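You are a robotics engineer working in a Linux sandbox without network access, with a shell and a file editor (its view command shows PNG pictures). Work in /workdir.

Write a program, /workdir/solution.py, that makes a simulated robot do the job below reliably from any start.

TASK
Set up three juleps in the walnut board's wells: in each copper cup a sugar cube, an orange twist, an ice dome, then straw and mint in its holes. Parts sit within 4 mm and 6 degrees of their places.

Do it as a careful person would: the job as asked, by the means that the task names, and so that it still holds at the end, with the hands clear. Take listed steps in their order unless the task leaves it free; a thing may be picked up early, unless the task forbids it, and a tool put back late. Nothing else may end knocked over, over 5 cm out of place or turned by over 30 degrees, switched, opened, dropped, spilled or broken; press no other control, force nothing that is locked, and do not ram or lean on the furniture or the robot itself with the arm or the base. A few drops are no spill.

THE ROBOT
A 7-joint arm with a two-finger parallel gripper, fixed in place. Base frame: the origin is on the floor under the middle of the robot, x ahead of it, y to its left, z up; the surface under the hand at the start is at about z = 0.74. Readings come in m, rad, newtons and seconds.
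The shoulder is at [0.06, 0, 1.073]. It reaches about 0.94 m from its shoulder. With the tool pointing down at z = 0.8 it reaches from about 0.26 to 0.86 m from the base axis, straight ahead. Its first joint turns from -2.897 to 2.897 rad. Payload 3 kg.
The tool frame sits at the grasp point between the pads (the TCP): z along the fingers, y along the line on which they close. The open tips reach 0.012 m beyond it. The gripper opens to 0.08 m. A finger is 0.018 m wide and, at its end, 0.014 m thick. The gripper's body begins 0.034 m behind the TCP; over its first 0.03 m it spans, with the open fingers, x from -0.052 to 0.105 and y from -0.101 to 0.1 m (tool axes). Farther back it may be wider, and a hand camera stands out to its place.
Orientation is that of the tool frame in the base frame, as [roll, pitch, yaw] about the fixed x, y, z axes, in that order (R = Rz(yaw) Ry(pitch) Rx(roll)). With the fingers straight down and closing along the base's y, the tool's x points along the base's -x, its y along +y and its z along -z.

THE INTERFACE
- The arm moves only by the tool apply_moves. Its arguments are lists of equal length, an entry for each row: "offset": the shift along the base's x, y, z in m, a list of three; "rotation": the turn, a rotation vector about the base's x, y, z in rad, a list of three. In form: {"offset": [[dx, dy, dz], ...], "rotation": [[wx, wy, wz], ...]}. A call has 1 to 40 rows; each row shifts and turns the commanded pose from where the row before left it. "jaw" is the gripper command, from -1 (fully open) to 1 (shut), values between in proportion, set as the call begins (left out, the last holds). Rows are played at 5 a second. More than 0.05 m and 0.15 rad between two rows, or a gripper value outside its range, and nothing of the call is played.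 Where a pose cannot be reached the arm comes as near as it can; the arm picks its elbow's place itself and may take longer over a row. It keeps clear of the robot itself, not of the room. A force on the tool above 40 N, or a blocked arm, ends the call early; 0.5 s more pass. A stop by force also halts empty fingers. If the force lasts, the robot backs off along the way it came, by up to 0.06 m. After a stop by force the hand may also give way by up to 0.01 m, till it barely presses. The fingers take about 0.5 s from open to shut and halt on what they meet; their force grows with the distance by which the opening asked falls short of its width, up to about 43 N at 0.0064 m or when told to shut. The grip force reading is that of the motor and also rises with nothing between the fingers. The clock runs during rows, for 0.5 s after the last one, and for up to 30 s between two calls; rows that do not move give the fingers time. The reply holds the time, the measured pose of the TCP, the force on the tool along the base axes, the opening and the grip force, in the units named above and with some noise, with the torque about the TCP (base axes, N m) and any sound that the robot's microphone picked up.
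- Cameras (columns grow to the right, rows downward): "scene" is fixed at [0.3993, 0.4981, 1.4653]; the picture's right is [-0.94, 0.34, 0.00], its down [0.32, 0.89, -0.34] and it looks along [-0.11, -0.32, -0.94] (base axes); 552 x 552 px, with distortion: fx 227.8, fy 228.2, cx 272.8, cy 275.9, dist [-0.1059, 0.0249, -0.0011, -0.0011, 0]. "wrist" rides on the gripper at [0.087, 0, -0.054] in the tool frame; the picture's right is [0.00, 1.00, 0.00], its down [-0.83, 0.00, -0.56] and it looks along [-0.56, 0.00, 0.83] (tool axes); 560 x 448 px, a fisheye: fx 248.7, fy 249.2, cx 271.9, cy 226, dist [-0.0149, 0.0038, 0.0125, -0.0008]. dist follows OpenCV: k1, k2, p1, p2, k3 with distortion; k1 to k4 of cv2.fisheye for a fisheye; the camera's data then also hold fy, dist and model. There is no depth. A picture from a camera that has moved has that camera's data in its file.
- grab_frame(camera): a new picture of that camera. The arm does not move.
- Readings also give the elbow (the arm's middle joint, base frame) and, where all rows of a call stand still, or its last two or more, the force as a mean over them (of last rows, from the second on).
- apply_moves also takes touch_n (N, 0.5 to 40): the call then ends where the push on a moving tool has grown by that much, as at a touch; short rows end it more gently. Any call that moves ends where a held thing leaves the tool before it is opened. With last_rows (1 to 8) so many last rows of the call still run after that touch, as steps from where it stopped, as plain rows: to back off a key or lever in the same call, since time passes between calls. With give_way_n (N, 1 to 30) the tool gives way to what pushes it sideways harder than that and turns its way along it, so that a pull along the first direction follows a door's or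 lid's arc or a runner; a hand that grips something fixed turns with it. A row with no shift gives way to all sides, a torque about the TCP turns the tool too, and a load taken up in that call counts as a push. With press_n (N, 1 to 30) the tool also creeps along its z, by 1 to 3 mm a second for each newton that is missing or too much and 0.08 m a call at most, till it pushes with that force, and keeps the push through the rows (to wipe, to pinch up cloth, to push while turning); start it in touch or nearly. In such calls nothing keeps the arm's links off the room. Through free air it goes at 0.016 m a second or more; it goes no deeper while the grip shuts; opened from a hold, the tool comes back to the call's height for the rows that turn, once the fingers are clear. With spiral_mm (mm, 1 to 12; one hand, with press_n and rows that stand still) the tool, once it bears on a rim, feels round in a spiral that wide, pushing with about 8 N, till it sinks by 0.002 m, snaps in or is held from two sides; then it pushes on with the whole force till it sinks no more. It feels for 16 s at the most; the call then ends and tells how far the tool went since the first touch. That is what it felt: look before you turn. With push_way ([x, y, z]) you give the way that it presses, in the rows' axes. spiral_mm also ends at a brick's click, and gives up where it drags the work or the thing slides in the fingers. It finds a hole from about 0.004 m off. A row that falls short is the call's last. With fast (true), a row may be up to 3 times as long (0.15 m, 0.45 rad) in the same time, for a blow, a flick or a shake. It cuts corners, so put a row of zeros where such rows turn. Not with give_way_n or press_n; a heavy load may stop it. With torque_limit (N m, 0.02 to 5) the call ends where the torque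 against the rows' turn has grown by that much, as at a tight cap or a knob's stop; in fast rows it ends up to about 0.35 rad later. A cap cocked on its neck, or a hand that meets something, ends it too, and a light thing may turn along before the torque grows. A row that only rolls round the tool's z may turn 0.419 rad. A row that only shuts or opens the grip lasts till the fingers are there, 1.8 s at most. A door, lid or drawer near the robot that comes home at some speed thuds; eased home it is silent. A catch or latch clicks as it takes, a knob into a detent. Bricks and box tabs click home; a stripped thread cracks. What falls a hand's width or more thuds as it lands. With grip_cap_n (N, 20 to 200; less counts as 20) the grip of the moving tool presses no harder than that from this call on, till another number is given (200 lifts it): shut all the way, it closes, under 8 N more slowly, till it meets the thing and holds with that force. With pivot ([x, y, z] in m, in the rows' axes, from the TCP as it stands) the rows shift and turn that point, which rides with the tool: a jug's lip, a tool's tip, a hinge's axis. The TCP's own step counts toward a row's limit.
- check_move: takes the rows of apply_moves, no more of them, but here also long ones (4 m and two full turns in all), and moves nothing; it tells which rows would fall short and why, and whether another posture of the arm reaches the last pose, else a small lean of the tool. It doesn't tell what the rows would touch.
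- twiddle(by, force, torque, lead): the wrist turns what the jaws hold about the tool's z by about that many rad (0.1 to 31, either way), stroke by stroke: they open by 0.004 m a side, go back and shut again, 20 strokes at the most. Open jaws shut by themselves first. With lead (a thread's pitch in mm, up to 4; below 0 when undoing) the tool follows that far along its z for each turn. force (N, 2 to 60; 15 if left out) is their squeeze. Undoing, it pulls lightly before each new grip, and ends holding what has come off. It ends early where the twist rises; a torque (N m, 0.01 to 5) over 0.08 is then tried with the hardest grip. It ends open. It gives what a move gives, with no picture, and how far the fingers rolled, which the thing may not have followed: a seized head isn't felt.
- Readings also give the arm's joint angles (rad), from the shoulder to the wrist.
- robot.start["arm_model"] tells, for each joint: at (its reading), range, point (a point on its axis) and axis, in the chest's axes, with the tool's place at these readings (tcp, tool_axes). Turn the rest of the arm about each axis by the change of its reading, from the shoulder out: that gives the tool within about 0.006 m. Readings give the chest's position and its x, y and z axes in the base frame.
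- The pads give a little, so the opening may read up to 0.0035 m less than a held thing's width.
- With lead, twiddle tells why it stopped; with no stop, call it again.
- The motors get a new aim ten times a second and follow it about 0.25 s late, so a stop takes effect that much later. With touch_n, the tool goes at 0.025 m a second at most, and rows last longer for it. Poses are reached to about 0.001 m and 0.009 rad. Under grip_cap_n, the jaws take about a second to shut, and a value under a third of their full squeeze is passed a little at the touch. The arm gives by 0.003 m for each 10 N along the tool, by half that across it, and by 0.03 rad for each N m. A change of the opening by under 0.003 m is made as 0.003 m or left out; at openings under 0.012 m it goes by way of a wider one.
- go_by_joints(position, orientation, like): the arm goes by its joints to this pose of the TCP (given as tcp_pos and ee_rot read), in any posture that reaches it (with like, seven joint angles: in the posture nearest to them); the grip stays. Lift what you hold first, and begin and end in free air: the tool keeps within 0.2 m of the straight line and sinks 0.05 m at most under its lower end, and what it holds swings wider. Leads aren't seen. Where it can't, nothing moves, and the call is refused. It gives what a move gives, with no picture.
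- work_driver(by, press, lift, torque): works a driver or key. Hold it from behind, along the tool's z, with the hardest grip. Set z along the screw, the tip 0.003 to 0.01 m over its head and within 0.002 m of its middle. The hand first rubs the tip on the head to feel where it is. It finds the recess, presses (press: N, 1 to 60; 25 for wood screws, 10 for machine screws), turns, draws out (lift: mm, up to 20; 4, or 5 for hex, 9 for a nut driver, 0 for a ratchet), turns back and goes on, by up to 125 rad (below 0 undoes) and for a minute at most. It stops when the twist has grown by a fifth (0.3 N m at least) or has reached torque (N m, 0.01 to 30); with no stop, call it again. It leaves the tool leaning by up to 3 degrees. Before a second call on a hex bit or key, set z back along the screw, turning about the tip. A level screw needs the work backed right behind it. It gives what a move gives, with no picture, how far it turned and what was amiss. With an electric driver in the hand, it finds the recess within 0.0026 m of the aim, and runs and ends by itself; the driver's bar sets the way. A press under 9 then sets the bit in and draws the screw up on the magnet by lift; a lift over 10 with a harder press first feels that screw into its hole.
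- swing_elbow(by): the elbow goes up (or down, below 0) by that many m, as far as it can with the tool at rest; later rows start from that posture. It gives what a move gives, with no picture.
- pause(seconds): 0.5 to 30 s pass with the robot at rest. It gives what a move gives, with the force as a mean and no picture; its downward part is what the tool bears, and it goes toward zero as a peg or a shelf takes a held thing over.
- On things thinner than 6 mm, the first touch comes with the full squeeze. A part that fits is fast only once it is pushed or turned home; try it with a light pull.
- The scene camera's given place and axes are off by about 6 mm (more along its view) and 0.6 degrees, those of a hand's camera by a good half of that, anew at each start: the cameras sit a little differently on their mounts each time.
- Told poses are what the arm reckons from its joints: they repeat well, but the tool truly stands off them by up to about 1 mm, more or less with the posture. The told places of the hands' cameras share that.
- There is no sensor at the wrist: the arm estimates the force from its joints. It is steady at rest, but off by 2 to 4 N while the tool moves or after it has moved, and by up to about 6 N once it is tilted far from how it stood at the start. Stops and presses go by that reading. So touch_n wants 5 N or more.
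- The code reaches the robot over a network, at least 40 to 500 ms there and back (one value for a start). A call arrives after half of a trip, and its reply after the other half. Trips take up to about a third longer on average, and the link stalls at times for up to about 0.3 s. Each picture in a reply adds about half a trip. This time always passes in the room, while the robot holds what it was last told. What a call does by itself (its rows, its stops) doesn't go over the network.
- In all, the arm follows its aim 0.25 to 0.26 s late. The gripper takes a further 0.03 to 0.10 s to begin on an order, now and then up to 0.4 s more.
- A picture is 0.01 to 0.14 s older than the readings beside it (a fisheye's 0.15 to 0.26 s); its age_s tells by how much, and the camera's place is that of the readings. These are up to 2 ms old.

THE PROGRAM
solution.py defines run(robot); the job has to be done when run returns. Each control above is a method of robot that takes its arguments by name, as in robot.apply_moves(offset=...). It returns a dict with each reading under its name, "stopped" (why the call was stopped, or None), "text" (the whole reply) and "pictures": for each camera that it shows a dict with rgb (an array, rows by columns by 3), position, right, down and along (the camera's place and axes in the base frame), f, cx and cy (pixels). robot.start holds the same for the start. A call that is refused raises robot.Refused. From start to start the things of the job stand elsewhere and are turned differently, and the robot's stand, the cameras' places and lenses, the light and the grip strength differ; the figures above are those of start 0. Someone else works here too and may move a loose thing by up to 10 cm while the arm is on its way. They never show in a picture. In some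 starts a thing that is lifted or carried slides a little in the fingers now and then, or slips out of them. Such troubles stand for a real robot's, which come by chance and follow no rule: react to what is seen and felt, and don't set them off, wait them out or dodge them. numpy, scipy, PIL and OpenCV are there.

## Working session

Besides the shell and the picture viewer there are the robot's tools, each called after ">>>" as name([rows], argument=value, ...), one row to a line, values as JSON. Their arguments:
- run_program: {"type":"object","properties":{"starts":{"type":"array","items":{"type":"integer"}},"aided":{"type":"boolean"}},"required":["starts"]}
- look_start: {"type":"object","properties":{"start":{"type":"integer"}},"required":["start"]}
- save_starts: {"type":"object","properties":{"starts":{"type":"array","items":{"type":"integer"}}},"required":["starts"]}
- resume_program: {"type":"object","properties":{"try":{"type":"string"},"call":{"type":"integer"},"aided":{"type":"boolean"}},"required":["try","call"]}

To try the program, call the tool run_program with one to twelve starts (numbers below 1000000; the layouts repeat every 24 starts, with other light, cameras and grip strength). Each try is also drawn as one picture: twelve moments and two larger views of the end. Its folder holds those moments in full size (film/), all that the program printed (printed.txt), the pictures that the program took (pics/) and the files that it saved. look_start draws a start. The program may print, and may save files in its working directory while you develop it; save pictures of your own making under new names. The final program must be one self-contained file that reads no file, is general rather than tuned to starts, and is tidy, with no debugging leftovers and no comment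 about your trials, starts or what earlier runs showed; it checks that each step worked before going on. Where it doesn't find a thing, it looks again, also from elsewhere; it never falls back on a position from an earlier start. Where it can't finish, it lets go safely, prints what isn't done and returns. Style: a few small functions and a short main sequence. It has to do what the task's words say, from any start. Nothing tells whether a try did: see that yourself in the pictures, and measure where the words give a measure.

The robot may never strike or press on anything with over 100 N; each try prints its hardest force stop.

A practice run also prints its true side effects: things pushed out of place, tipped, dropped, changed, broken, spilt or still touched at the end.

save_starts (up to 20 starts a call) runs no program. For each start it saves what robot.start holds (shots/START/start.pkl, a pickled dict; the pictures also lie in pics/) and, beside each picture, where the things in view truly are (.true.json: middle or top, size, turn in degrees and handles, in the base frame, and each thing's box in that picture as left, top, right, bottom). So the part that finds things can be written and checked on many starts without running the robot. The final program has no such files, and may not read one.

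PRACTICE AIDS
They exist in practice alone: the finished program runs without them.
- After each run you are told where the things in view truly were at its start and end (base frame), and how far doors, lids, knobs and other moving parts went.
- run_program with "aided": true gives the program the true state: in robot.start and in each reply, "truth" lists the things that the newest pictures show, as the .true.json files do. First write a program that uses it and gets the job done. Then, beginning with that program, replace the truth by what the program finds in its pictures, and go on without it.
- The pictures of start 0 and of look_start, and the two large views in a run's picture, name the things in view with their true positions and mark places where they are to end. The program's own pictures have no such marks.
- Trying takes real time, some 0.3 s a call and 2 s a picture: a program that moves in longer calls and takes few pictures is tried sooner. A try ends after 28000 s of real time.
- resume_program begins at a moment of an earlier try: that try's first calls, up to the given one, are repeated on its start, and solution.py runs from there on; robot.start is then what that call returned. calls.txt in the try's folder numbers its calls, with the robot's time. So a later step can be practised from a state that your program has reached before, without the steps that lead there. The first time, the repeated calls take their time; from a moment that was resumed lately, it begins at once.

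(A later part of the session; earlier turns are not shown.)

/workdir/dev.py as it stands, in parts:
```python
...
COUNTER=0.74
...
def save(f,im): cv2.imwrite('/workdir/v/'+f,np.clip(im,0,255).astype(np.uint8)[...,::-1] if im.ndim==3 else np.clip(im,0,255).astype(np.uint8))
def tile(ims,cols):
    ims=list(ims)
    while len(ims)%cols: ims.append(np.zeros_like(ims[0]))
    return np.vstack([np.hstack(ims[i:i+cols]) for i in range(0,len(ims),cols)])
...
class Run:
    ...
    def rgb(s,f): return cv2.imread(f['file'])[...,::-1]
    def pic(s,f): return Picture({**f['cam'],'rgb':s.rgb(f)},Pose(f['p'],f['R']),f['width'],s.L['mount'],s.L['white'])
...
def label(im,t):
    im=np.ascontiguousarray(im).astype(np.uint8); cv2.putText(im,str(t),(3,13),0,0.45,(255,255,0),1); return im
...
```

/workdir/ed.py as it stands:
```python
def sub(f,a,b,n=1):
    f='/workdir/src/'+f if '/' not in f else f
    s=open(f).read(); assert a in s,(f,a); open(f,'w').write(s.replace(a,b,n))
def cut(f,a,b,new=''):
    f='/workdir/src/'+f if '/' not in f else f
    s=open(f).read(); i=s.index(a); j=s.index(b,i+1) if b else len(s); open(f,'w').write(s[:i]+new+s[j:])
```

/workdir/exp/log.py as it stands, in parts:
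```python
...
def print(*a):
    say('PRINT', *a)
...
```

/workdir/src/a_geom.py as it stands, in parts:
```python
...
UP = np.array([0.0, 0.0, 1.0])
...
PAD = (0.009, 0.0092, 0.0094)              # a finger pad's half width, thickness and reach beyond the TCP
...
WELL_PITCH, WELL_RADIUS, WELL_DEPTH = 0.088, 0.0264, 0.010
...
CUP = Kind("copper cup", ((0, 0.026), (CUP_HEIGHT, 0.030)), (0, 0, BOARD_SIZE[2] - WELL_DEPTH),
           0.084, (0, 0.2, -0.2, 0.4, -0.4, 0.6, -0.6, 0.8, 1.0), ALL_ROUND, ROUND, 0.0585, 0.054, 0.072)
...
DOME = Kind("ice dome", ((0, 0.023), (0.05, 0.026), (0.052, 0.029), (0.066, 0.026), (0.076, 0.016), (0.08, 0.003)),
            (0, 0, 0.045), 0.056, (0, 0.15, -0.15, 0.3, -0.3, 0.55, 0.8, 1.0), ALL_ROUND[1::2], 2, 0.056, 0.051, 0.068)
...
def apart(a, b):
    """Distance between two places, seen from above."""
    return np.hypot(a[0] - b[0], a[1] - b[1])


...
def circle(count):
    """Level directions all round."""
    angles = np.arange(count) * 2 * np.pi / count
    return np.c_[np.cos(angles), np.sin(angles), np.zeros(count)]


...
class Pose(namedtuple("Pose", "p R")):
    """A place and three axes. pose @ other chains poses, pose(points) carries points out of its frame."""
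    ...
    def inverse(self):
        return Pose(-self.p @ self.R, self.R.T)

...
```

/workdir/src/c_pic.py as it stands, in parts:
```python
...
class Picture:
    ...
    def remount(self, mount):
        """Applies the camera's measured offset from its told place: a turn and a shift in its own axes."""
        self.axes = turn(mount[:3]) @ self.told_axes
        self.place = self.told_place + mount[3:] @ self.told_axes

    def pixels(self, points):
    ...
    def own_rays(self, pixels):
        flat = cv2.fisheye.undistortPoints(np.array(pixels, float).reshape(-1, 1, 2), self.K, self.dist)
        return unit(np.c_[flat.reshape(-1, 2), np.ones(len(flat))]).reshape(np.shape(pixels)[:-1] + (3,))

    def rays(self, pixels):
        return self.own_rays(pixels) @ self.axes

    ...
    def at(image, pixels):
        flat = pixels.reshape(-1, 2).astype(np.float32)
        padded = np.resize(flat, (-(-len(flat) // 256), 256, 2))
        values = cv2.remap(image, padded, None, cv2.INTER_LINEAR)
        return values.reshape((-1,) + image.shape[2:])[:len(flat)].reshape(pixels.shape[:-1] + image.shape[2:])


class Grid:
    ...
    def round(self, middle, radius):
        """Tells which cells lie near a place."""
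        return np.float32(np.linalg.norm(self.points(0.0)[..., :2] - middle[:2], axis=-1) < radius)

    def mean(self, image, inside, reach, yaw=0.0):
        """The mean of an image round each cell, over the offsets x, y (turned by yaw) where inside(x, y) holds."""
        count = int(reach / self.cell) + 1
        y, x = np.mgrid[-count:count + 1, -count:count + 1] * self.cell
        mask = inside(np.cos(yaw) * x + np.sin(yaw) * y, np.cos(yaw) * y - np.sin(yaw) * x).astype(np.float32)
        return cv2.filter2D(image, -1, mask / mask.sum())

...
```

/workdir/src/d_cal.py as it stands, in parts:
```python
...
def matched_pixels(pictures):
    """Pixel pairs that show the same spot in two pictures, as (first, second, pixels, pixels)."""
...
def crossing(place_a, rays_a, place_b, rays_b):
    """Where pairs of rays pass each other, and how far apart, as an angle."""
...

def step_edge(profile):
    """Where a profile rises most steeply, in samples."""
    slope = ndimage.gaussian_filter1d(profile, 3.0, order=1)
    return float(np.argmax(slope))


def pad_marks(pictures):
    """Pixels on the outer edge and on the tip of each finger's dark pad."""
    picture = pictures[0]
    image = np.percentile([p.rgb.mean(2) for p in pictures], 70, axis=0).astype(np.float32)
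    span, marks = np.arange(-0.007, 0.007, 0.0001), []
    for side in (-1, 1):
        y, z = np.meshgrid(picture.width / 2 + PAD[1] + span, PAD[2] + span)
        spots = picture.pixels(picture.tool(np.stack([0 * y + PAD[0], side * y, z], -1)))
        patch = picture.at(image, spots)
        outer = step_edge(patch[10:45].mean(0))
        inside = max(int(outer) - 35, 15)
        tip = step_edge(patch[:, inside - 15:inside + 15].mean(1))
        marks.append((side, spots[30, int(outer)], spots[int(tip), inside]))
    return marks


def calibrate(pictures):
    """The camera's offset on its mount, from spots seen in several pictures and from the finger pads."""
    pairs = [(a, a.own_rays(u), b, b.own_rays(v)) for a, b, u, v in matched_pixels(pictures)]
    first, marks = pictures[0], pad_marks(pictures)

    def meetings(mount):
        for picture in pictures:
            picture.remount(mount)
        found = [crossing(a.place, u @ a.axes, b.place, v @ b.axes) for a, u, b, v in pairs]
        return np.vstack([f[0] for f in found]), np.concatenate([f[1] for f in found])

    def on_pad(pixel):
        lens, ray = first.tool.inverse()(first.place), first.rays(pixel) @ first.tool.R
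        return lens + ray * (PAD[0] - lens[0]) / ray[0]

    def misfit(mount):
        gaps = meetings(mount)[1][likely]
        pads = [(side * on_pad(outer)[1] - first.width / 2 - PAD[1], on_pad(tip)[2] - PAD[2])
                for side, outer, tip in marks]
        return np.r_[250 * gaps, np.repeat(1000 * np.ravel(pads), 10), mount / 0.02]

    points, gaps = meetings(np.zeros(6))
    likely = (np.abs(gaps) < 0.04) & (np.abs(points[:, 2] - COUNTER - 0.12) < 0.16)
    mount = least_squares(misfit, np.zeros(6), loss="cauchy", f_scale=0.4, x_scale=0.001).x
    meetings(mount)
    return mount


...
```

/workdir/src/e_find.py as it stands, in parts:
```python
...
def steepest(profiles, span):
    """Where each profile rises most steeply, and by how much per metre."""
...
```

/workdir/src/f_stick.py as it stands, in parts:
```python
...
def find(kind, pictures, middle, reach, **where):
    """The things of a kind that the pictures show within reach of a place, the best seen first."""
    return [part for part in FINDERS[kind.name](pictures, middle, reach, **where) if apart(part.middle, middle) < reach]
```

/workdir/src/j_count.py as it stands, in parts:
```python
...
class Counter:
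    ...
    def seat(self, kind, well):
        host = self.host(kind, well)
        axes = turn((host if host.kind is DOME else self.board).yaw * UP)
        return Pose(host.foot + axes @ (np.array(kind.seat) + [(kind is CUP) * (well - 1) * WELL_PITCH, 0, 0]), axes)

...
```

>>> resume_program(try="043_start107", call=107, aided=true)

```text
start 107: the program ran to its end; ended at 161 s after 6 calls; force stops 0; side effects: jl cup2 is still touched; picture: runs/044_start107/film.png
truly, at the start (base frame, m): walnut serving board middle [0.391, 0.549, 0.751], turned -44.0 degrees; copper julep cup middle [0.152, 0.554, 0.787], turned -23.0 degrees; white sugar cube middle [0.503, 0.392, 0.751], turned -44.0 degrees; orange twist middle [0.536, 0.36, 0.751], turned -50.0 degrees; crushed ice dome middle [0.394, 0.709, 0.784], turned -45.0 degrees; black paper straw middle [0.653, 0.576, 0.808], turned -44.0 degrees; mint stalk middle [0.597, 0.617, 0.754], turned 86.0 degrees; copper julep cup middle [0.261, 0.509, 0.787], turned 10.0 degrees; white sugar cube middle [0.536, 0.426, 0.751], turned -37.0 degrees; orange twist middle [0.569, 0.393, 0.751], turned -44.0 degrees; crushed ice dome middle [0.456, 0.647, 0.784], turned -45.0 degrees; black paper straw middle [0.69, 0.541, 0.808], turned -44.0 degrees; mint stalk middle [0.655, 0.44, 0.753], turned -135.0 degrees; copper julep cup middle [0.22, 0.706, 0.787], turned 44.0 degrees; white sugar cube middle [0.569, 0.459, 0.751], turned -30.0 degrees; orange twist middle [0.602, 0.427, 0.751], turned -38.0 degrees
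truly, at the end (base frame, m): walnut serving board middle [0.391, 0.549, 0.751], turned -44.0 degrees; copper julep cup middle [0.152, 0.554, 0.787], turned -23.0 degrees; crushed ice dome middle [0.394, 0.709, 0.784], turned -45.0 degrees; black paper straw middle [0.653, 0.576, 0.808], turned -44.0 degrees; mint stalk middle [0.597, 0.617, 0.754], turned 86.0 degrees; copper julep cup middle [0.261, 0.509, 0.787], turned 10.0 degrees; crushed ice dome middle [0.456, 0.647, 0.784], turned -45.0 degrees; black paper straw middle [0.69, 0.541, 0.808], turned -44.0 degrees; mint stalk middle [0.655, 0.44, 0.753], turned -135.0 degrees; copper julep cup middle [0.454, 0.488, 0.808], turned 2.0 degrees; orange twist middle [0.602, 0.427, 0.751], turned -38.0 degrees; crushed ice dome middle [0.518, 0.585, 0.784], turned -45.0 degrees; black paper straw middle [0.726, 0.506, 0.808], turned -44.0 degrees; mint stalk middle [0.418, 0.224, 0.749], turned 129.0 degrees; sugar dish middle [0.552, 0.409, 0.744], turned 46.0 degrees; ice pan middle [0.456, 0.647, 0.745], turned -45.0 degrees
, 2.374] | contact_force: [-0.3, 0.2, -1.4] | mean force: [-0.33, 0.26, -1.38] | moment: [0.18, 0.07, 0.1] | grip_width: 0.0574 | finger_force: 18.4 | joint angles: [1.344, 0.616, -0.478, 1.897, 0.417, 0.73, 1.391] | elbow: [0.1519, 0.2269, 1.2889] | joints allow a turn about the tool's z of: [1.047, -5.934] | chest position: [-0.0, -0.0001, 1.073] | chest axes: [[1.0, 0.0, 0.0], [0.0, 1.0, 0.0], [0.0, 0.0, 1.0]]
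     {'name': 'walnut serving board', 'centre': [0.391, 0.549, 0.751], 'size': [0.27, 0.095, 0.022], 'yaw': -44.0, 'tilt': 0, 'foot_top_z': [0.74, 0.762]}
     {'name': 'copper julep cup', 'centre': [0.454, 0.49, 0.81], 'size': [0.06, 0.06, 0.095], 'yaw': 1.0, 'tilt': 0, 'foot_top_z': [0.762, 0.857]}
spiral time_s: 159.9 | tcp_pos: [0.4553, 0.484, 0.8384] | ee_rot: [-3.133, -0.009, 2.389] | contact_force: [-0.9, -0.5, -2.0] | mean force: [-0.17, -0.94, 5.25] | moment: [0.28, 0.16, 0.0] | grip_width: 0.0566 | finger_force: 18.4 | joint angles: [1.321, 0.616, -0.457, 1.906, 0.414, 0.721, 1.37] | elbow: [0.156, 0.2269, 1.288] | joints allow a turn about the tool's z of: [1.047, -5.76] | the tool went since the first touch: [0.0001, -0.0048, -0.0063] | chest position: [-0.0, -0.0001, 1.073] | chest axes: [[1.0, 0.0, 0.0], [0.0, 1.0, 0.0], [0.0, 0.0, 1.0]] | stopped in row 3: it sank and bears again, or is held from two sides; the commanded pose is now the measured one
     {'name': 'walnut serving board', 'centre': [0.391, 0.549, 0.751], 'size': [0.27, 0.095, 0.022], 'yaw': -44.0, 'tilt': 0, 'foot_top_z': [0.74, 0.762]}
     {'name': 'copper julep cup', 'centre': [0.454, 0.488, 0.808], 'size': [0.06, 0.06, 0.095], 'yaw': 2.0, 'tilt': 4, 'foot_top_z': [0.758, 0.859]}
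rest time_s: 161.2 | tcp_pos: [0.4554, 0.484, 0.8384] | ee_rot: [-3.133, -0.009, 2.389] | contact_force: [-0.9, -0.5, -2.2] | mean force: [-0.95, -0.47, -2.17] | moment: [0.28, 0.15, 0.0] | grip_width: 0.0566 | finger_force: 18.4 | joint angles: [1.319, 0.616, -0.457, 1.906, 0.414, 0.721, 1.37] | elbow: [0.156, 0.2258, 1.2881] | joints allow a turn about the tool's z of: [1.047, -5.76] | chest position: [-0.0, -0.0001, 1.073] | chest axes: [[1.0, 0.0, 0.0], [0.0, 1.0, 0.0], [0.0, 0.0, 1.0]]
     {'name': 'walnut serving board', 'centre': [0.391, 0.549, 0.751], 'size': [0.27, 0.095, 0.022], 'yaw': -44.0, 'tilt': 0, 'foot_top_z': [0.74, 0.762]}
     {'name': 'copper julep cup', 'centre': [0.454, 0.488, 0.808], 'size': [0.06, 0.06, 0.095], 'yaw': 2.0, 'tilt': 4, 'foot_top_z': [0.758, 0.859]}
```

```bash
cd /workdir && cat > t36.py <<'E'
from dev import *
ims=[]
for name,calls in (('043_start107',(103,107)),('043_start100',(199,205)),('043_start106',(0,110))):
    r=Run(name)
    for f in r.F:
        if f['call'] in calls:
            p=r.pic(f); seat=Pose(*r.L['seats'][('copper cup',f['step'][1])])
            im=r.rgb(f).copy(); c=p.pixels(seat.p+0.01*UP).astype(int)
            x0,y0=max(c[0]-90,0),max(c[1]-90,0)
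            big=cv2.resize(im[y0:y0+150,x0:x0+180],None,fx=3,fy=3,interpolation=cv2.INTER_CUBIC)
            big=np.uint8(255*(big/255.)**0.7)
            for q in (p.pixels(seat.p+0.01*UP+circle(24)*WELL_RADIUS)-[x0,y0]+0.5)*3: cv2.circle(big,tuple(int(v) for v in q),1,(0,255,0),-1)
            ims.append(label(big,(name,f['call'])))
save('a.png',tile(ims,3))
E
python3 t36.py
```

```text
(no output)
```

View /workdir/v/a.png

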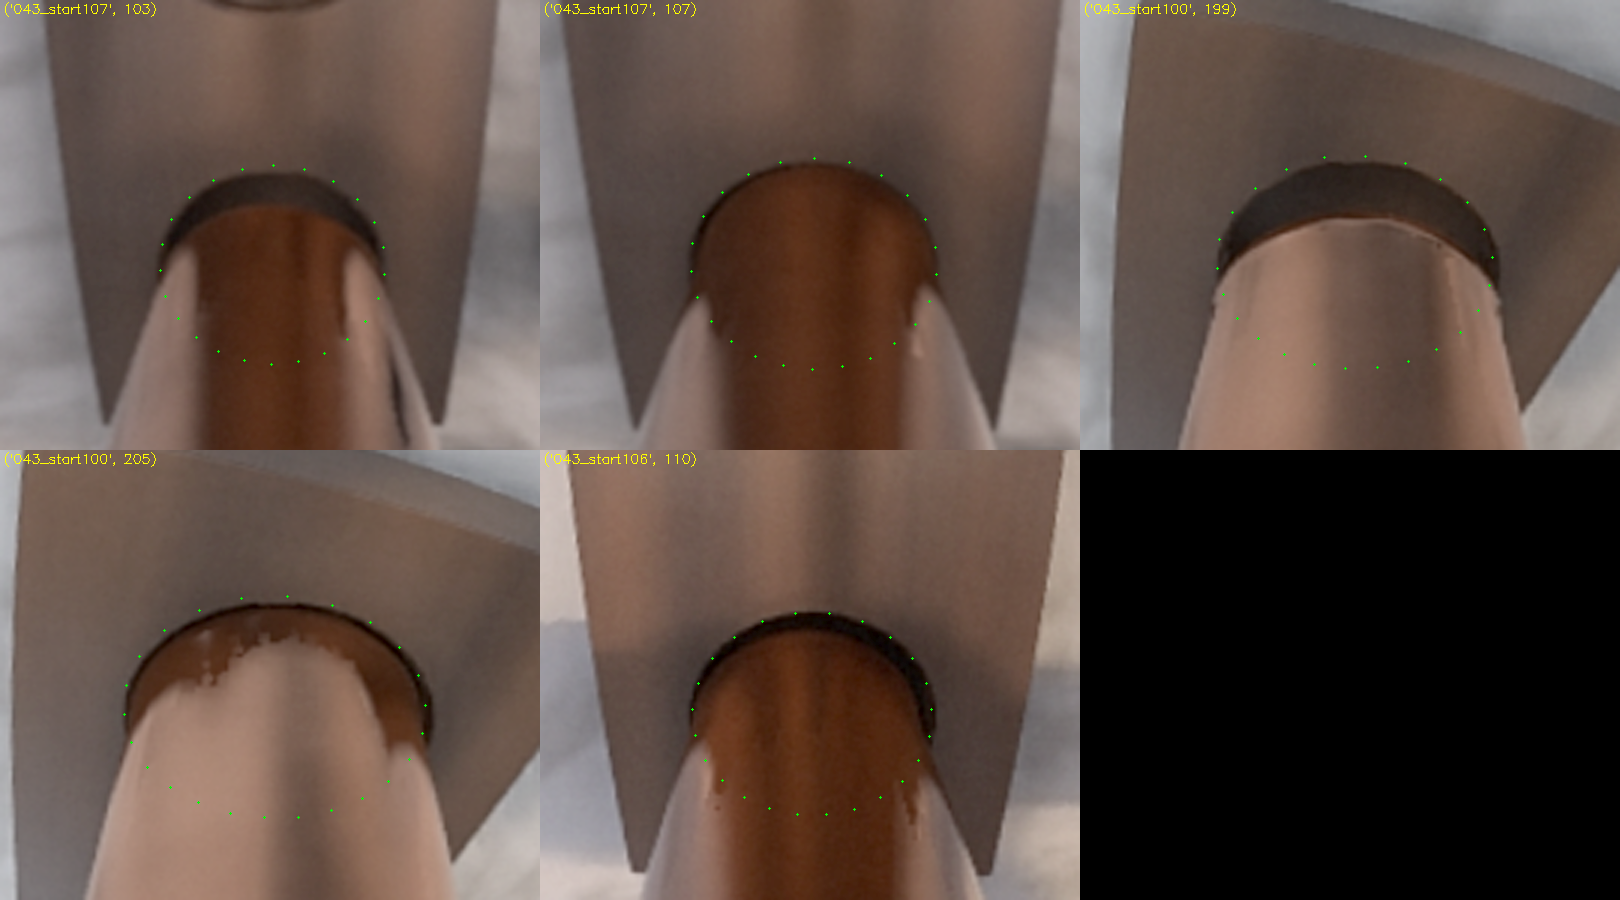

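```bash
cd /workdir && cat > t37.py <<'E'
from dev import *
ims=[]
for name in sorted(os.path.basename(os.path.dirname(x)) for x in glob.glob('/workdir/runs/043_*/log.pkl')):
    r=Run(name); P=[r.pic(f) for f in r.F[:7]]
    marks=pad_marks(P); first=P[0]
    def on_pad(pixel):
        lens, ray = first.tool.inverse()(first.place), first.rays(pixel) @ first.tool.R
        return lens + ray * (PAD[0] - lens[0]) / ray[0]
    for p in P: p.remount(np.zeros(6))
    marks=pad_marks(P)
    pairs=[(a, a.own_rays(u), b, b.own_rays(v)) for a, b, u, v in matched_pixels(P)]
    for p in P: p.remount(r.L['mount'])
    found=[crossing(a.place, u @ a.axes, b.place, v @ b.axes) for a, u, b, v in pairs]
    pts=np.vstack([f[0] for f in found]); z=pts[:,2]; z=z[abs(z-COUNTER)<0.02]
    h=np.histogram(z,np.arange(0.72,0.76,0.001))
    pads=[(side*on_pad(o)[1]-first.width/2-PAD[1], on_pad(t)[2]-PAD[2]) for side,o,t in marks]
    print(name,r.L['mount']*1e3,'n',len(pts),len(z),'median z %.1f'%((np.median(z)-COUNTER)*1e3),'mad %.1f'%(np.median(abs(z-np.median(z)))*1e3),'pads',np.ravel(pads)*1e3)
    im=np.percentile([p.rgb for p in P],70,axis=0).astype(np.uint8)
    crops=[]
    for side,o,t in marks:
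        c=((o+t)/2).astype(int); big=cv2.resize(im[c[1]-30:c[1]+30,c[0]-30:c[0]+30],None,fx=3,fy=3)
        for q in (o,t): cv2.circle(big,tuple(int(v) for v in (q-c+30.5)*3),2,(255,0,0),-1)
        crops.append(big)
    ims.append(label(np.hstack(crops),name))
save('a.png',tile(ims,4))
E
python3 t37.py
```

```text
043_start100 [ 2.38 -7.84 -9.94  2.21  2.08 11.68] n 1413 828 median z -0.2 mad 0.9 pads [-7.3  -0.07  0.01  0.07]
043_start101 [ 5.9   0.51  5.57  4.59  2.33 -8.09] n 1003 549 median z 8.5 mad 1.0 pads [ 0.04 -8.43  0.1   0.03]
043_start102 [-1.75  2.31  2.2   3.32  1.01 -2.92] n 1048 661 median z -0.5 mad 1.0 pads [ 0.01 -0.12 -0.07  0.11]
043_start103 [ 1.04  3.75  3.87  0.87 -0.46  2.98] n 1283 740 median z -1.2 mad 0.7 pads [-0.06 -0.02  0.02  7.22]
043_start104 [ 1.15 -2.83 -1.63  5.5  -4.68 -1.17] n 1200 760 median z 1.9 mad 1.2 pads [-0.37 -0.04  6.13 10.34]
043_start105 [-1.54  0.83 -3.67  1.    0.42  3.67] n 1035 509 median z 0.9 mad 2.4 pads [-0.04  0.04  0.02 -0.05]
043_start106 [ 3.41 -9.07  2.06 -1.73 -0.14 -0.33] n 925 408 median z -0.1 mad 1.1 pads [-0.01 -0.06  0.06  0.07]
043_start107 [-3.26  1.41 -1.16  2.01  0.42  2.69] n 1143 790 median z -1.2 mad 1.8 pads [-2.08  0.04  0.07 -0.04]
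043_start108 [ 1.56  4.6   0.69 -3.28 -1.09 -2.4 ] n 1058 436 median z 2.1 mad 2.9 pads [-0.04  0.03 -0.03 -0.04]
043_start109 [ 2.43  0.01 -6.17 -1.1   1.73 -2.77] n 1222 563 median z -0.2 mad 1.5 pads [-0.07  0.06  0.03 -0.06]
043_start110 [-1.45 -4.38 -2.35  2.31  1.45  6.67] n 1604 1123 median z -0.2 mad 0.9 pads [ 0.03 -0.07  0.01  0.07]
043_start111 [-2.85  0.   -0.52  0.63  0.61  1.2 ] n 1280 749 median z -0.3 mad 0.9 pads [-0.15  0.07  0.06 -0.08]
```

View /workdir/v/a.png

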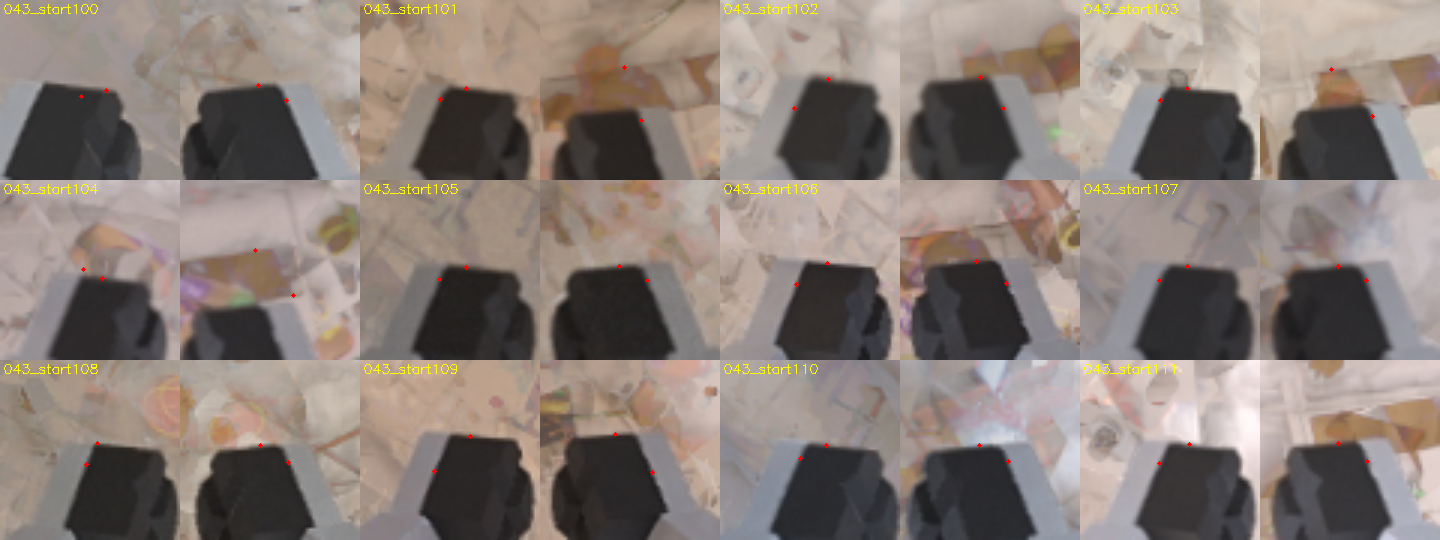

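```bash
cd /workdir && python3 - <<'E'
from ed import *
cut('d_cal.py','def step_edge','def calibrate','''def pad_marks(pictures):
    """Pixels on the outer edge and on the tip of each finger's dark pad, found by the corner that these make."""
    picture, span, marks = pictures[0], np.arange(-200, 201) * 0.0001, []
    image = np.float32(np.max([p.rgb.mean(2) for p in pictures], axis=0))
    for side in (-1, 1):
        y, z = np.meshgrid(picture.width / 2 + PAD[1] + span, PAD[2] + span)
        spots = picture.pixels(picture.tool(np.stack([0 * y + PAD[0], side * y, z], -1)))
        patch = picture.at(image, spots)
        means = cv2.blur(np.log(patch + 10), (30, 30))
        corner = np.minimum(means[30:, :-30], means[:-30, 30:]) - means[:-30, :-30]
        row, column = np.add(cv2.minMaxLoc(corner[50:-50, 50:-50])[3][::-1], 65)
        outer = column + steepest(patch[None, row - 50:row - 20, column - 15:column + 16].mean(1), np.arange(-15, 16))[0][0]
        tip = row + steepest(patch[None, row - 15:row + 16, column - 50:column - 20].mean(2), np.arange(-15, 16))[0][0]
        marks.append((side, spots[row - 35, int(round(outer))], spots[int(round(tip)), column - 35]))
    return marks


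''')
E
python3 t37.py
```

```text
043_start100 [ 2.38 -7.84 -9.94  2.21  2.08 11.68] n 1413 828 median z -0.2 mad 0.9 pads [-0.74  0.29  0.    0.16]
043_start101 [ 5.9   0.51  5.57  4.59  2.33 -8.09] n 1003 549 median z 8.5 mad 1.0 pads [ 0.14 -8.33  0.22 -8.31]
043_start102 [-1.75  2.31  2.2   3.32  1.01 -2.92] n 1048 661 median z -0.5 mad 1.0 pads [-0.08 -0.22 -0.17 -0.1 ]
043_start103 [ 1.04  3.75  3.87  0.87 -0.46  2.98] n 1283 740 median z -1.2 mad 0.7 pads [-0.06 -0.12  0.03  0.44]
043_start104 [ 1.15 -2.83 -1.63  5.5  -4.68 -1.17] n 1200 760 median z 1.9 mad 1.2 pads [-0.25 -0.14  0.93 -0.21]
043_start105 [-1.54  0.83 -3.67  1.    0.42  3.67] n 1035 509 median z 0.9 mad 2.4 pads [-0.14  0.04  0.01 -0.14]
043_start106 [ 3.41 -9.07  2.06 -1.73 -0.14 -0.33] n 925 408 median z -0.1 mad 1.1 pads [-0.02 -0.06  0.17  0.27]
043_start107 [-3.26  1.41 -1.16  2.01  0.42  2.69] n 1143 790 median z -1.2 mad 1.8 pads [-2.18 -0.06 -0.03 -0.14]
043_start108 [ 1.56  4.6   0.69 -3.28 -1.09 -2.4 ] n 1058 436 median z 2.1 mad 2.9 pads [-0.04 -0.17  0.08 -0.14]
043_start109 [ 2.43  0.01 -6.17 -1.1   1.73 -2.77] n 1222 563 median z -0.2 mad 1.5 pads [-0.19 -0.04 -0.16 -0.06]
043_start110 [-1.45 -4.38 -2.35  2.31  1.45  6.67] n 1604 1123 median z -0.2 mad 0.9 pads [0.03 0.02 0.01 0.08]
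043_start111 [-2.85  0.   -0.52  0.63  0.61  1.2 ] n 1280 749 median z -0.3 mad 0.9 pads [-0.15  0.07  0.06 -0.08]
```

View /workdir/v/a.png

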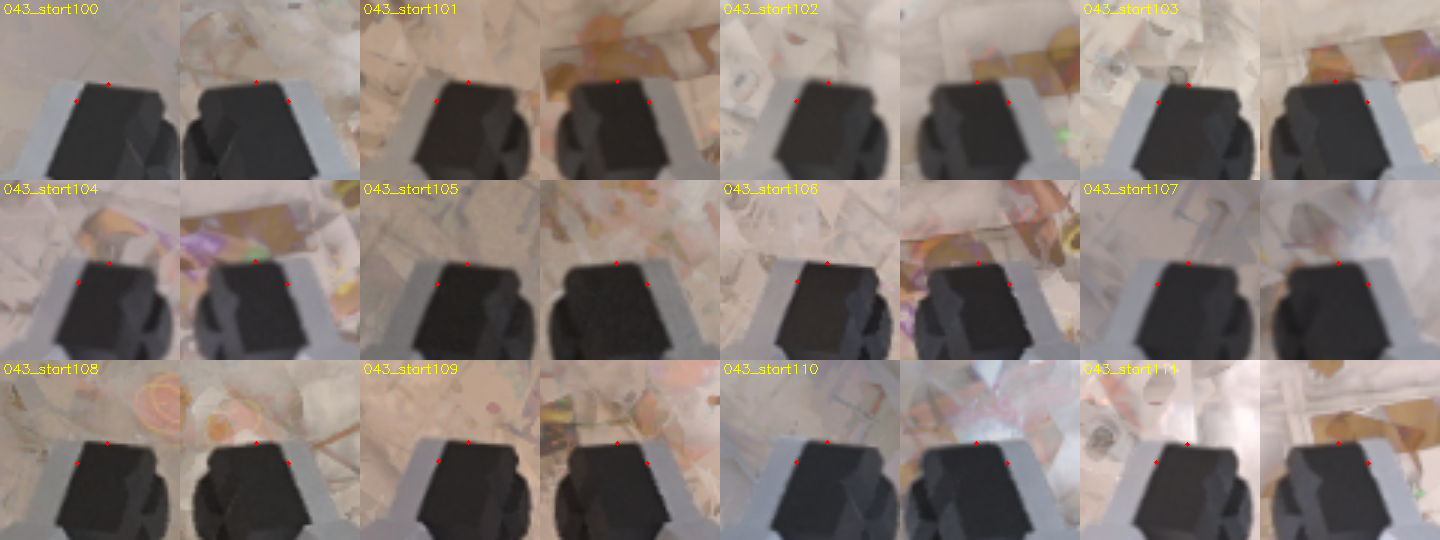

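```bash
cd /workdir && cat > t38.py <<'E'
from dev import *
def calib(pictures,pairs,wp,wz):
    for p in pictures: p.remount(np.zeros(6))
    first, marks = pictures[0], pad_marks(pictures)
    def meetings(mount):
        for picture in pictures: picture.remount(mount)
        found = [crossing(a.place, u @ a.axes, b.place, v @ b.axes) for a, u, b, v in pairs]
        return np.vstack([f[0] for f in found]), np.concatenate([f[1] for f in found])
    def on_pad(pixel):
        lens, ray = first.tool.inverse()(first.place), first.rays(pixel) @ first.tool.R
        return lens + ray * (PAD[0] - lens[0]) / ray[0]
    def soft(x): return np.sign(x)*np.sqrt(np.log1p(x**2))
    def misfit(mount,wz):
        points,gaps = meetings(mount)
        pads = [(side * on_pad(outer)[1] - first.width / 2 - PAD[1], on_pad(tip)[2] - PAD[2]) for side, outer, tip in marks]
        return np.r_[soft(gaps[likely]/0.0016), np.ravel(pads)/wp, mount / 0.008, wz*soft((points[likely,2]-COUNTER)/0.002)]
    points, gaps = meetings(np.zeros(6))
    likely = (np.abs(gaps) < 0.04) & (np.abs(points[:, 2] - COUNTER - 0.12) < 0.16)
    mount = least_squares(misfit, np.zeros(6), x_scale=0.001,args=(0,)).x
    if wz: mount = least_squares(misfit, mount, x_scale=0.001,args=(wz,)).x
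    return mount
res={}
for name in sorted(os.path.basename(os.path.dirname(x)) for x in glob.glob('/workdir/runs/043_*/log.pkl')):
    r=Run(name); P=[r.pic(f) for f in r.F[:7]]
    for p in P: p.remount(np.zeros(6))
    pairs=[(a, a.own_rays(u), b, b.own_rays(v)) for a, b, u, v in matched_pixels(P)]
    groups=[]
    fs=[f for f in r.F if f['tag'].endswith('look_closely') and ('cup' in f['step'][0] or 'dome' in f['step'][0])]
    for i in range(0,len(fs)-2,3):
        g=fs[i:i+3]
        if g[2]['call']-g[0]['call']>10: continue
        k=CUP if 'cup' in g[0]['step'][0] else DOME
        T=[t for t in g[2]['truth'] if ('copper' if k is CUP else 'dome') in t['name'] and t['tilt']==0]
        if T: groups.append((k,[r.pic(f) for f in g],min(T,key=lambda t:apart(t['centre'],g[2]['cam']['position']))))
    groups=groups[:3]+groups[-3:]
    for key,m in (('old',r.L['mount']),('p.13',calib(P,pairs,0.00013,0)),('p.13z.5',calib(P,pairs,0.00013,0.5)),('p.13z1',calib(P,pairs,0.00013,1)),('p.06z.5',calib(P,pairs,0.00006,0.5))):
        E=[]
        for k,G,t in groups:
            for p in G: p.remount(m)
            s=find(k,G,np.array(t['centre']),0.02)
            if s: E.append((np.array(t['centre'])-s[0].middle)*1e3+[0,0,0.5*(k is CUP)])
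        E=np.array(E); res.setdefault(key,[]).append(E)
        print(name,'%-8s'%key,m*1e3,'mean',E.mean(0),'rms',np.sqrt((E**2).mean(0)))
for k,v in res.items(): print(k,np.sqrt((np.vstack(v)**2).mean(0)))
E
python3 t38.py
```

```text
043_start100 old      [ 2.38 -7.84 -9.94  2.21  2.08 11.68] mean [-1.97 -0.17 -0.16] rms [2.   0.76 0.3 ]
043_start100 p.13     [  3.3   -8.3  -10.21   1.9    1.94  10.92] mean [-1.67 -0.16 -0.79] rms [1.72 0.6  0.83]
043_start100 p.13z.5  [  2.98  -8.09 -10.19   1.95   1.99  11.14] mean [-1.73 -0.13 -0.61] rms [1.78 0.63 0.66]
043_start100 p.13z1   [  2.44  -7.8  -10.16   2.02   2.07  11.38] mean [-1.8  -0.11 -0.42] rms [1.84 0.66 0.49]
043_start100 p.06z.5  [  3.28  -8.17 -10.23   1.87   1.94  10.96] mean [-1.65 -0.13 -0.74] rms [1.7  0.59 0.79]
043_start101 old      [ 5.9   0.51  5.57  4.59  2.33 -8.09] mean [ 0.03 -0.32 -9.13] rms [1.03 0.52 9.16]
043_start101 p.13     [ 8.2   0.41  5.54  4.57 -2.46 -0.8 ] mean [-0.2   0.12 -0.99] rms [0.22 0.28 1.17]
043_start101 p.13z.5  [ 8.14  0.32  5.55  4.55 -2.45 -0.74] mean [-0.2   0.1  -0.93] rms [0.23 0.27 1.12]
043_start101 p.13z1   [ 8.07  0.15  5.56  4.53 -2.45 -0.66] mean [-0.2   0.08 -0.87] rms [0.22 0.27 1.06]
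043_start101 p.06z.5  [ 8.17  0.29  5.52  4.53 -2.45 -0.76] mean [-0.21  0.1  -0.96] rms [0.24 0.27 1.15]
043_start102 old      [-1.75  2.31  2.2   3.32  1.01 -2.92] mean [-0.21  0.91  0.56] rms [0.4  1.04 0.68]
043_start102 p.13     [-1.42  2.32  2.21  3.33  0.84 -2.96] mean [-0.17  0.9   0.57] rms [0.4  1.02 0.68]
043_start102 p.13z.5  [-1.2   2.18  2.22  3.3   0.8  -3.18] mean [-0.14  0.9   0.39] rms [0.42 1.01 0.54]
043_start102 p.13z1   [-0.94  1.93  2.23  3.24  0.76 -3.39] mean [-0.1   0.9   0.21] rms [0.43 1.01 0.45]
043_start102 p.06z.5  [-1.32  2.26  2.22  3.35  0.8  -3.07] mean [-0.15  0.89  0.49] rms [0.42 1.02 0.64]
043_start103 old      [ 1.04  3.75  3.87  0.87 -0.46  2.98] mean [-0.01  0.62  1.03] rms [0.27 0.66 1.15]
043_start103 p.13     [ 1.    3.69  3.84  0.85 -0.37  2.84] mean [-0.02  0.63  0.87] rms [0.28 0.67 1.02]
043_start103 p.13z.5  [ 1.3   3.57  3.83  0.83 -0.44  2.41] mean [0.06 0.6  0.53] rms [0.19 0.67 0.73]
043_start103 p.13z1   [ 1.47  3.58  3.82  0.85 -0.48  2.09] mean [0.13 0.58 0.25] rms [0.18 0.67 0.56]
043_start103 p.06z.5  [ 0.99  3.47  3.72  0.79 -0.39  2.68] mean [0.02 0.62 0.75] rms [0.23 0.67 0.91]
043_start104 old      [ 1.15 -2.83 -1.63  5.5  -4.68 -1.17] mean [ 0.03 -0.7  -1.5 ] rms [0.31 0.93 1.58]
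043_start104 p.13     [-0.05 -3.61 -1.96  5.01 -4.41 -0.33] mean [-0.25 -0.51 -0.84] rms [0.34 0.57 0.97]
043_start104 p.13z.5  [-0.58 -3.2  -1.97  5.09 -4.29  0.09] mean [-0.39 -0.53 -0.47] rms [0.46 0.56 0.69]
043_start104 p.13z1   [-1.18 -2.7  -1.96  5.23 -4.16  0.49] mean [-0.52 -0.58 -0.14] rms [0.6  0.62 0.52]
043_start104 p.06z.5  [-0.02 -3.44 -2.13  4.9  -4.41 -0.25] mean [-0.28 -0.43 -0.77] rms [0.38 0.48 0.91]
043_start105 old      [-1.54  0.83 -3.67  1.    0.42  3.67] mean [ 0.54 -0.53 -0.11] rms [0.58 0.79 0.3 ]
043_start105 p.13     [-1.38  0.74 -3.67  0.95  0.35  3.63] mean [ 0.57 -0.53 -0.12] rms [0.63 0.81 0.3 ]
043_start105 p.13z.5  [-1.66  0.95 -3.69  0.97  0.4   3.77] mean [ 0.55 -0.51 -0.02] rms [0.59 0.79 0.28]
043_start105 p.13z1   [-2.32  1.26 -3.73  0.99  0.52  4.01] mean [ 0.51 -0.46  0.14] rms [0.55 0.76 0.34]
043_start105 p.06z.5  [-1.41  0.93 -3.59  0.95  0.35  3.64] mean [ 0.59 -0.52 -0.11] rms [0.64 0.81 0.3 ]
043_start106 old      [ 3.41 -9.07  2.06 -1.73 -0.14 -0.33] mean [ 0.1   0.19 -0.26] rms [0.43 0.33 0.45]
043_start106 p.13     [ 3.26 -9.12  2.01 -1.79 -0.04 -0.33] mean [ 0.08  0.19 -0.29] rms [0.46 0.34 0.46]
043_start106 p.13z.5  [ 3.23 -9.18  2.   -1.78 -0.05 -0.38] mean [ 0.09  0.19 -0.34] rms [0.44 0.33 0.5 ]
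043_start106 p.13z1   [ 3.18 -9.22  1.98 -1.74 -0.07 -0.44] mean [ 0.1   0.19 -0.38] rms [0.42 0.33 0.53]
043_start106 p.06z.5  [ 3.09 -9.26  1.83 -1.83 -0.01 -0.31] mean [ 0.08  0.19 -0.29] rms [0.46 0.34 0.47]
043_start107 old      [-3.26  1.41 -1.16  2.01  0.42  2.69] mean [ 0.05 -0.83  1.3 ] rms [0.93 0.98 1.4 ]
043_start107 p.13     [-0.22 -0.14 -1.86  1.04 -0.51  0.89] mean [ 0.07 -0.54 -0.08] rms [0.33 0.72 0.43]
043_start107 p.13z.5  [-0.29  0.19 -1.85  1.1  -0.49  0.92] mean [ 0.07 -0.55 -0.05] rms [0.32 0.73 0.42]
043_start107 p.13z1   [-0.43  0.82 -1.83  1.24 -0.44  0.96] mean [ 0.07 -0.57 -0.03] rms [0.29 0.72 0.42]
043_start107 p.06z.5  [-0.01 -0.05 -1.93  0.92 -0.57  0.79] mean [ 0.06 -0.52 -0.16] rms [0.4  0.79 0.44]
043_start108 old      [ 1.56  4.6   0.69 -3.28 -1.09 -2.4 ] mean [ 0.08 -0.21 -1.43] rms [0.39 0.67 1.55]
043_start108 p.13     [ 1.43  4.5   0.64 -3.33 -1.13 -2.17] mean [ 0.07 -0.19 -1.21] rms [0.37 0.65 1.34]
043_start108 p.13z.5  [ 1.04  4.63  0.63 -3.31 -1.05 -1.89] mean [ 0.02 -0.19 -0.97] rms [0.37 0.64 1.14]
043_start108 p.13z1   [ 0.23  4.75  0.58 -3.28 -0.92 -1.42] mean [-0.04 -0.2  -0.58] rms [0.43 0.64 0.84]
043_start108 p.06z.5  [ 1.41  4.64  0.62 -3.32 -1.13 -2.14] mean [ 0.07 -0.19 -1.18] rms [0.36 0.64 1.32]
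043_start109 old      [ 2.43  0.01 -6.17 -1.1   1.73 -2.77] mean [-0.15  0.2   0.45] rms [0.42 0.36 0.66]
043_start109 p.13     [ 2.89  0.06 -6.17 -1.06  1.58 -3.  ] mean [-0.1   0.13  0.32] rms [0.31 0.3  0.58]
043_start109 p.13z.5  [ 2.66  0.15 -6.2  -1.05  1.62 -3.  ] mean [-0.1   0.12  0.31] rms [0.3  0.3  0.58]
043_start109 p.13z1   [ 2.24  0.3  -6.25 -1.02  1.68 -2.97] mean [-0.1   0.12  0.32] rms [0.31 0.3  0.59]
043_start109 p.06z.5  [ 2.78  0.09 -6.22 -1.09  1.58 -3.05] mean [-0.07  0.12  0.28] rms [0.27 0.3  0.55]
043_start110 old      [-1.45 -4.38 -2.35  2.31  1.45  6.67] mean [-0.89 -0.27  0.15] rms [0.9  0.47 0.17]
043_start110 p.13     [-1.46 -4.38 -2.34  2.31  1.47  6.63] mean [-0.9  -0.28  0.1 ] rms [0.91 0.47 0.12]
043_start110 p.13z.5  [-1.5  -4.29 -2.34  2.33  1.49  6.56] mean [-0.88 -0.28  0.02] rms [0.89 0.47 0.09]
043_start110 p.13z1   [-1.6  -4.14 -2.34  2.37  1.54  6.53] mean [-0.9  -0.28 -0.03] rms [0.91 0.47 0.1 ]
043_start110 p.06z.5  [-1.59 -4.31 -2.36  2.32  1.5   6.63] mean [-0.9  -0.28  0.09] rms [0.91 0.47 0.12]
043_start111 old      [-2.85  0.   -0.52  0.63  0.61  1.2 ] mean [-0.02 -0.39  0.35] rms [0.55 0.45 0.52]
043_start111 p.13     [-2.84  0.01 -0.53  0.62  0.61  1.19] mean [-0.01 -0.39  0.34] rms [0.54 0.44 0.51]
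043_start111 p.13z.5  [-2.83  0.13 -0.54  0.65  0.61  1.06] mean [ 0.   -0.35  0.21] rms [0.52 0.41 0.43]
043_start111 p.13z1   [-2.89  0.37 -0.55  0.71  0.64  0.95] mean [ 0.03 -0.34  0.1 ] rms [0.5  0.42 0.4 ]
043_start111 p.06z.5  [-2.83 -0.02 -0.58  0.55  0.59  1.1 ] mean [-0.03 -0.34  0.24] rms [0.53 0.39 0.46]
old [0.83 0.71 2.85]
p.13 [0.67 0.62 0.8 ]
p.13z.5 [0.68 0.61 0.68]
p.13z1 [0.71 0.62 0.58]
p.06z.5 [0.67 0.61 0.76]
```

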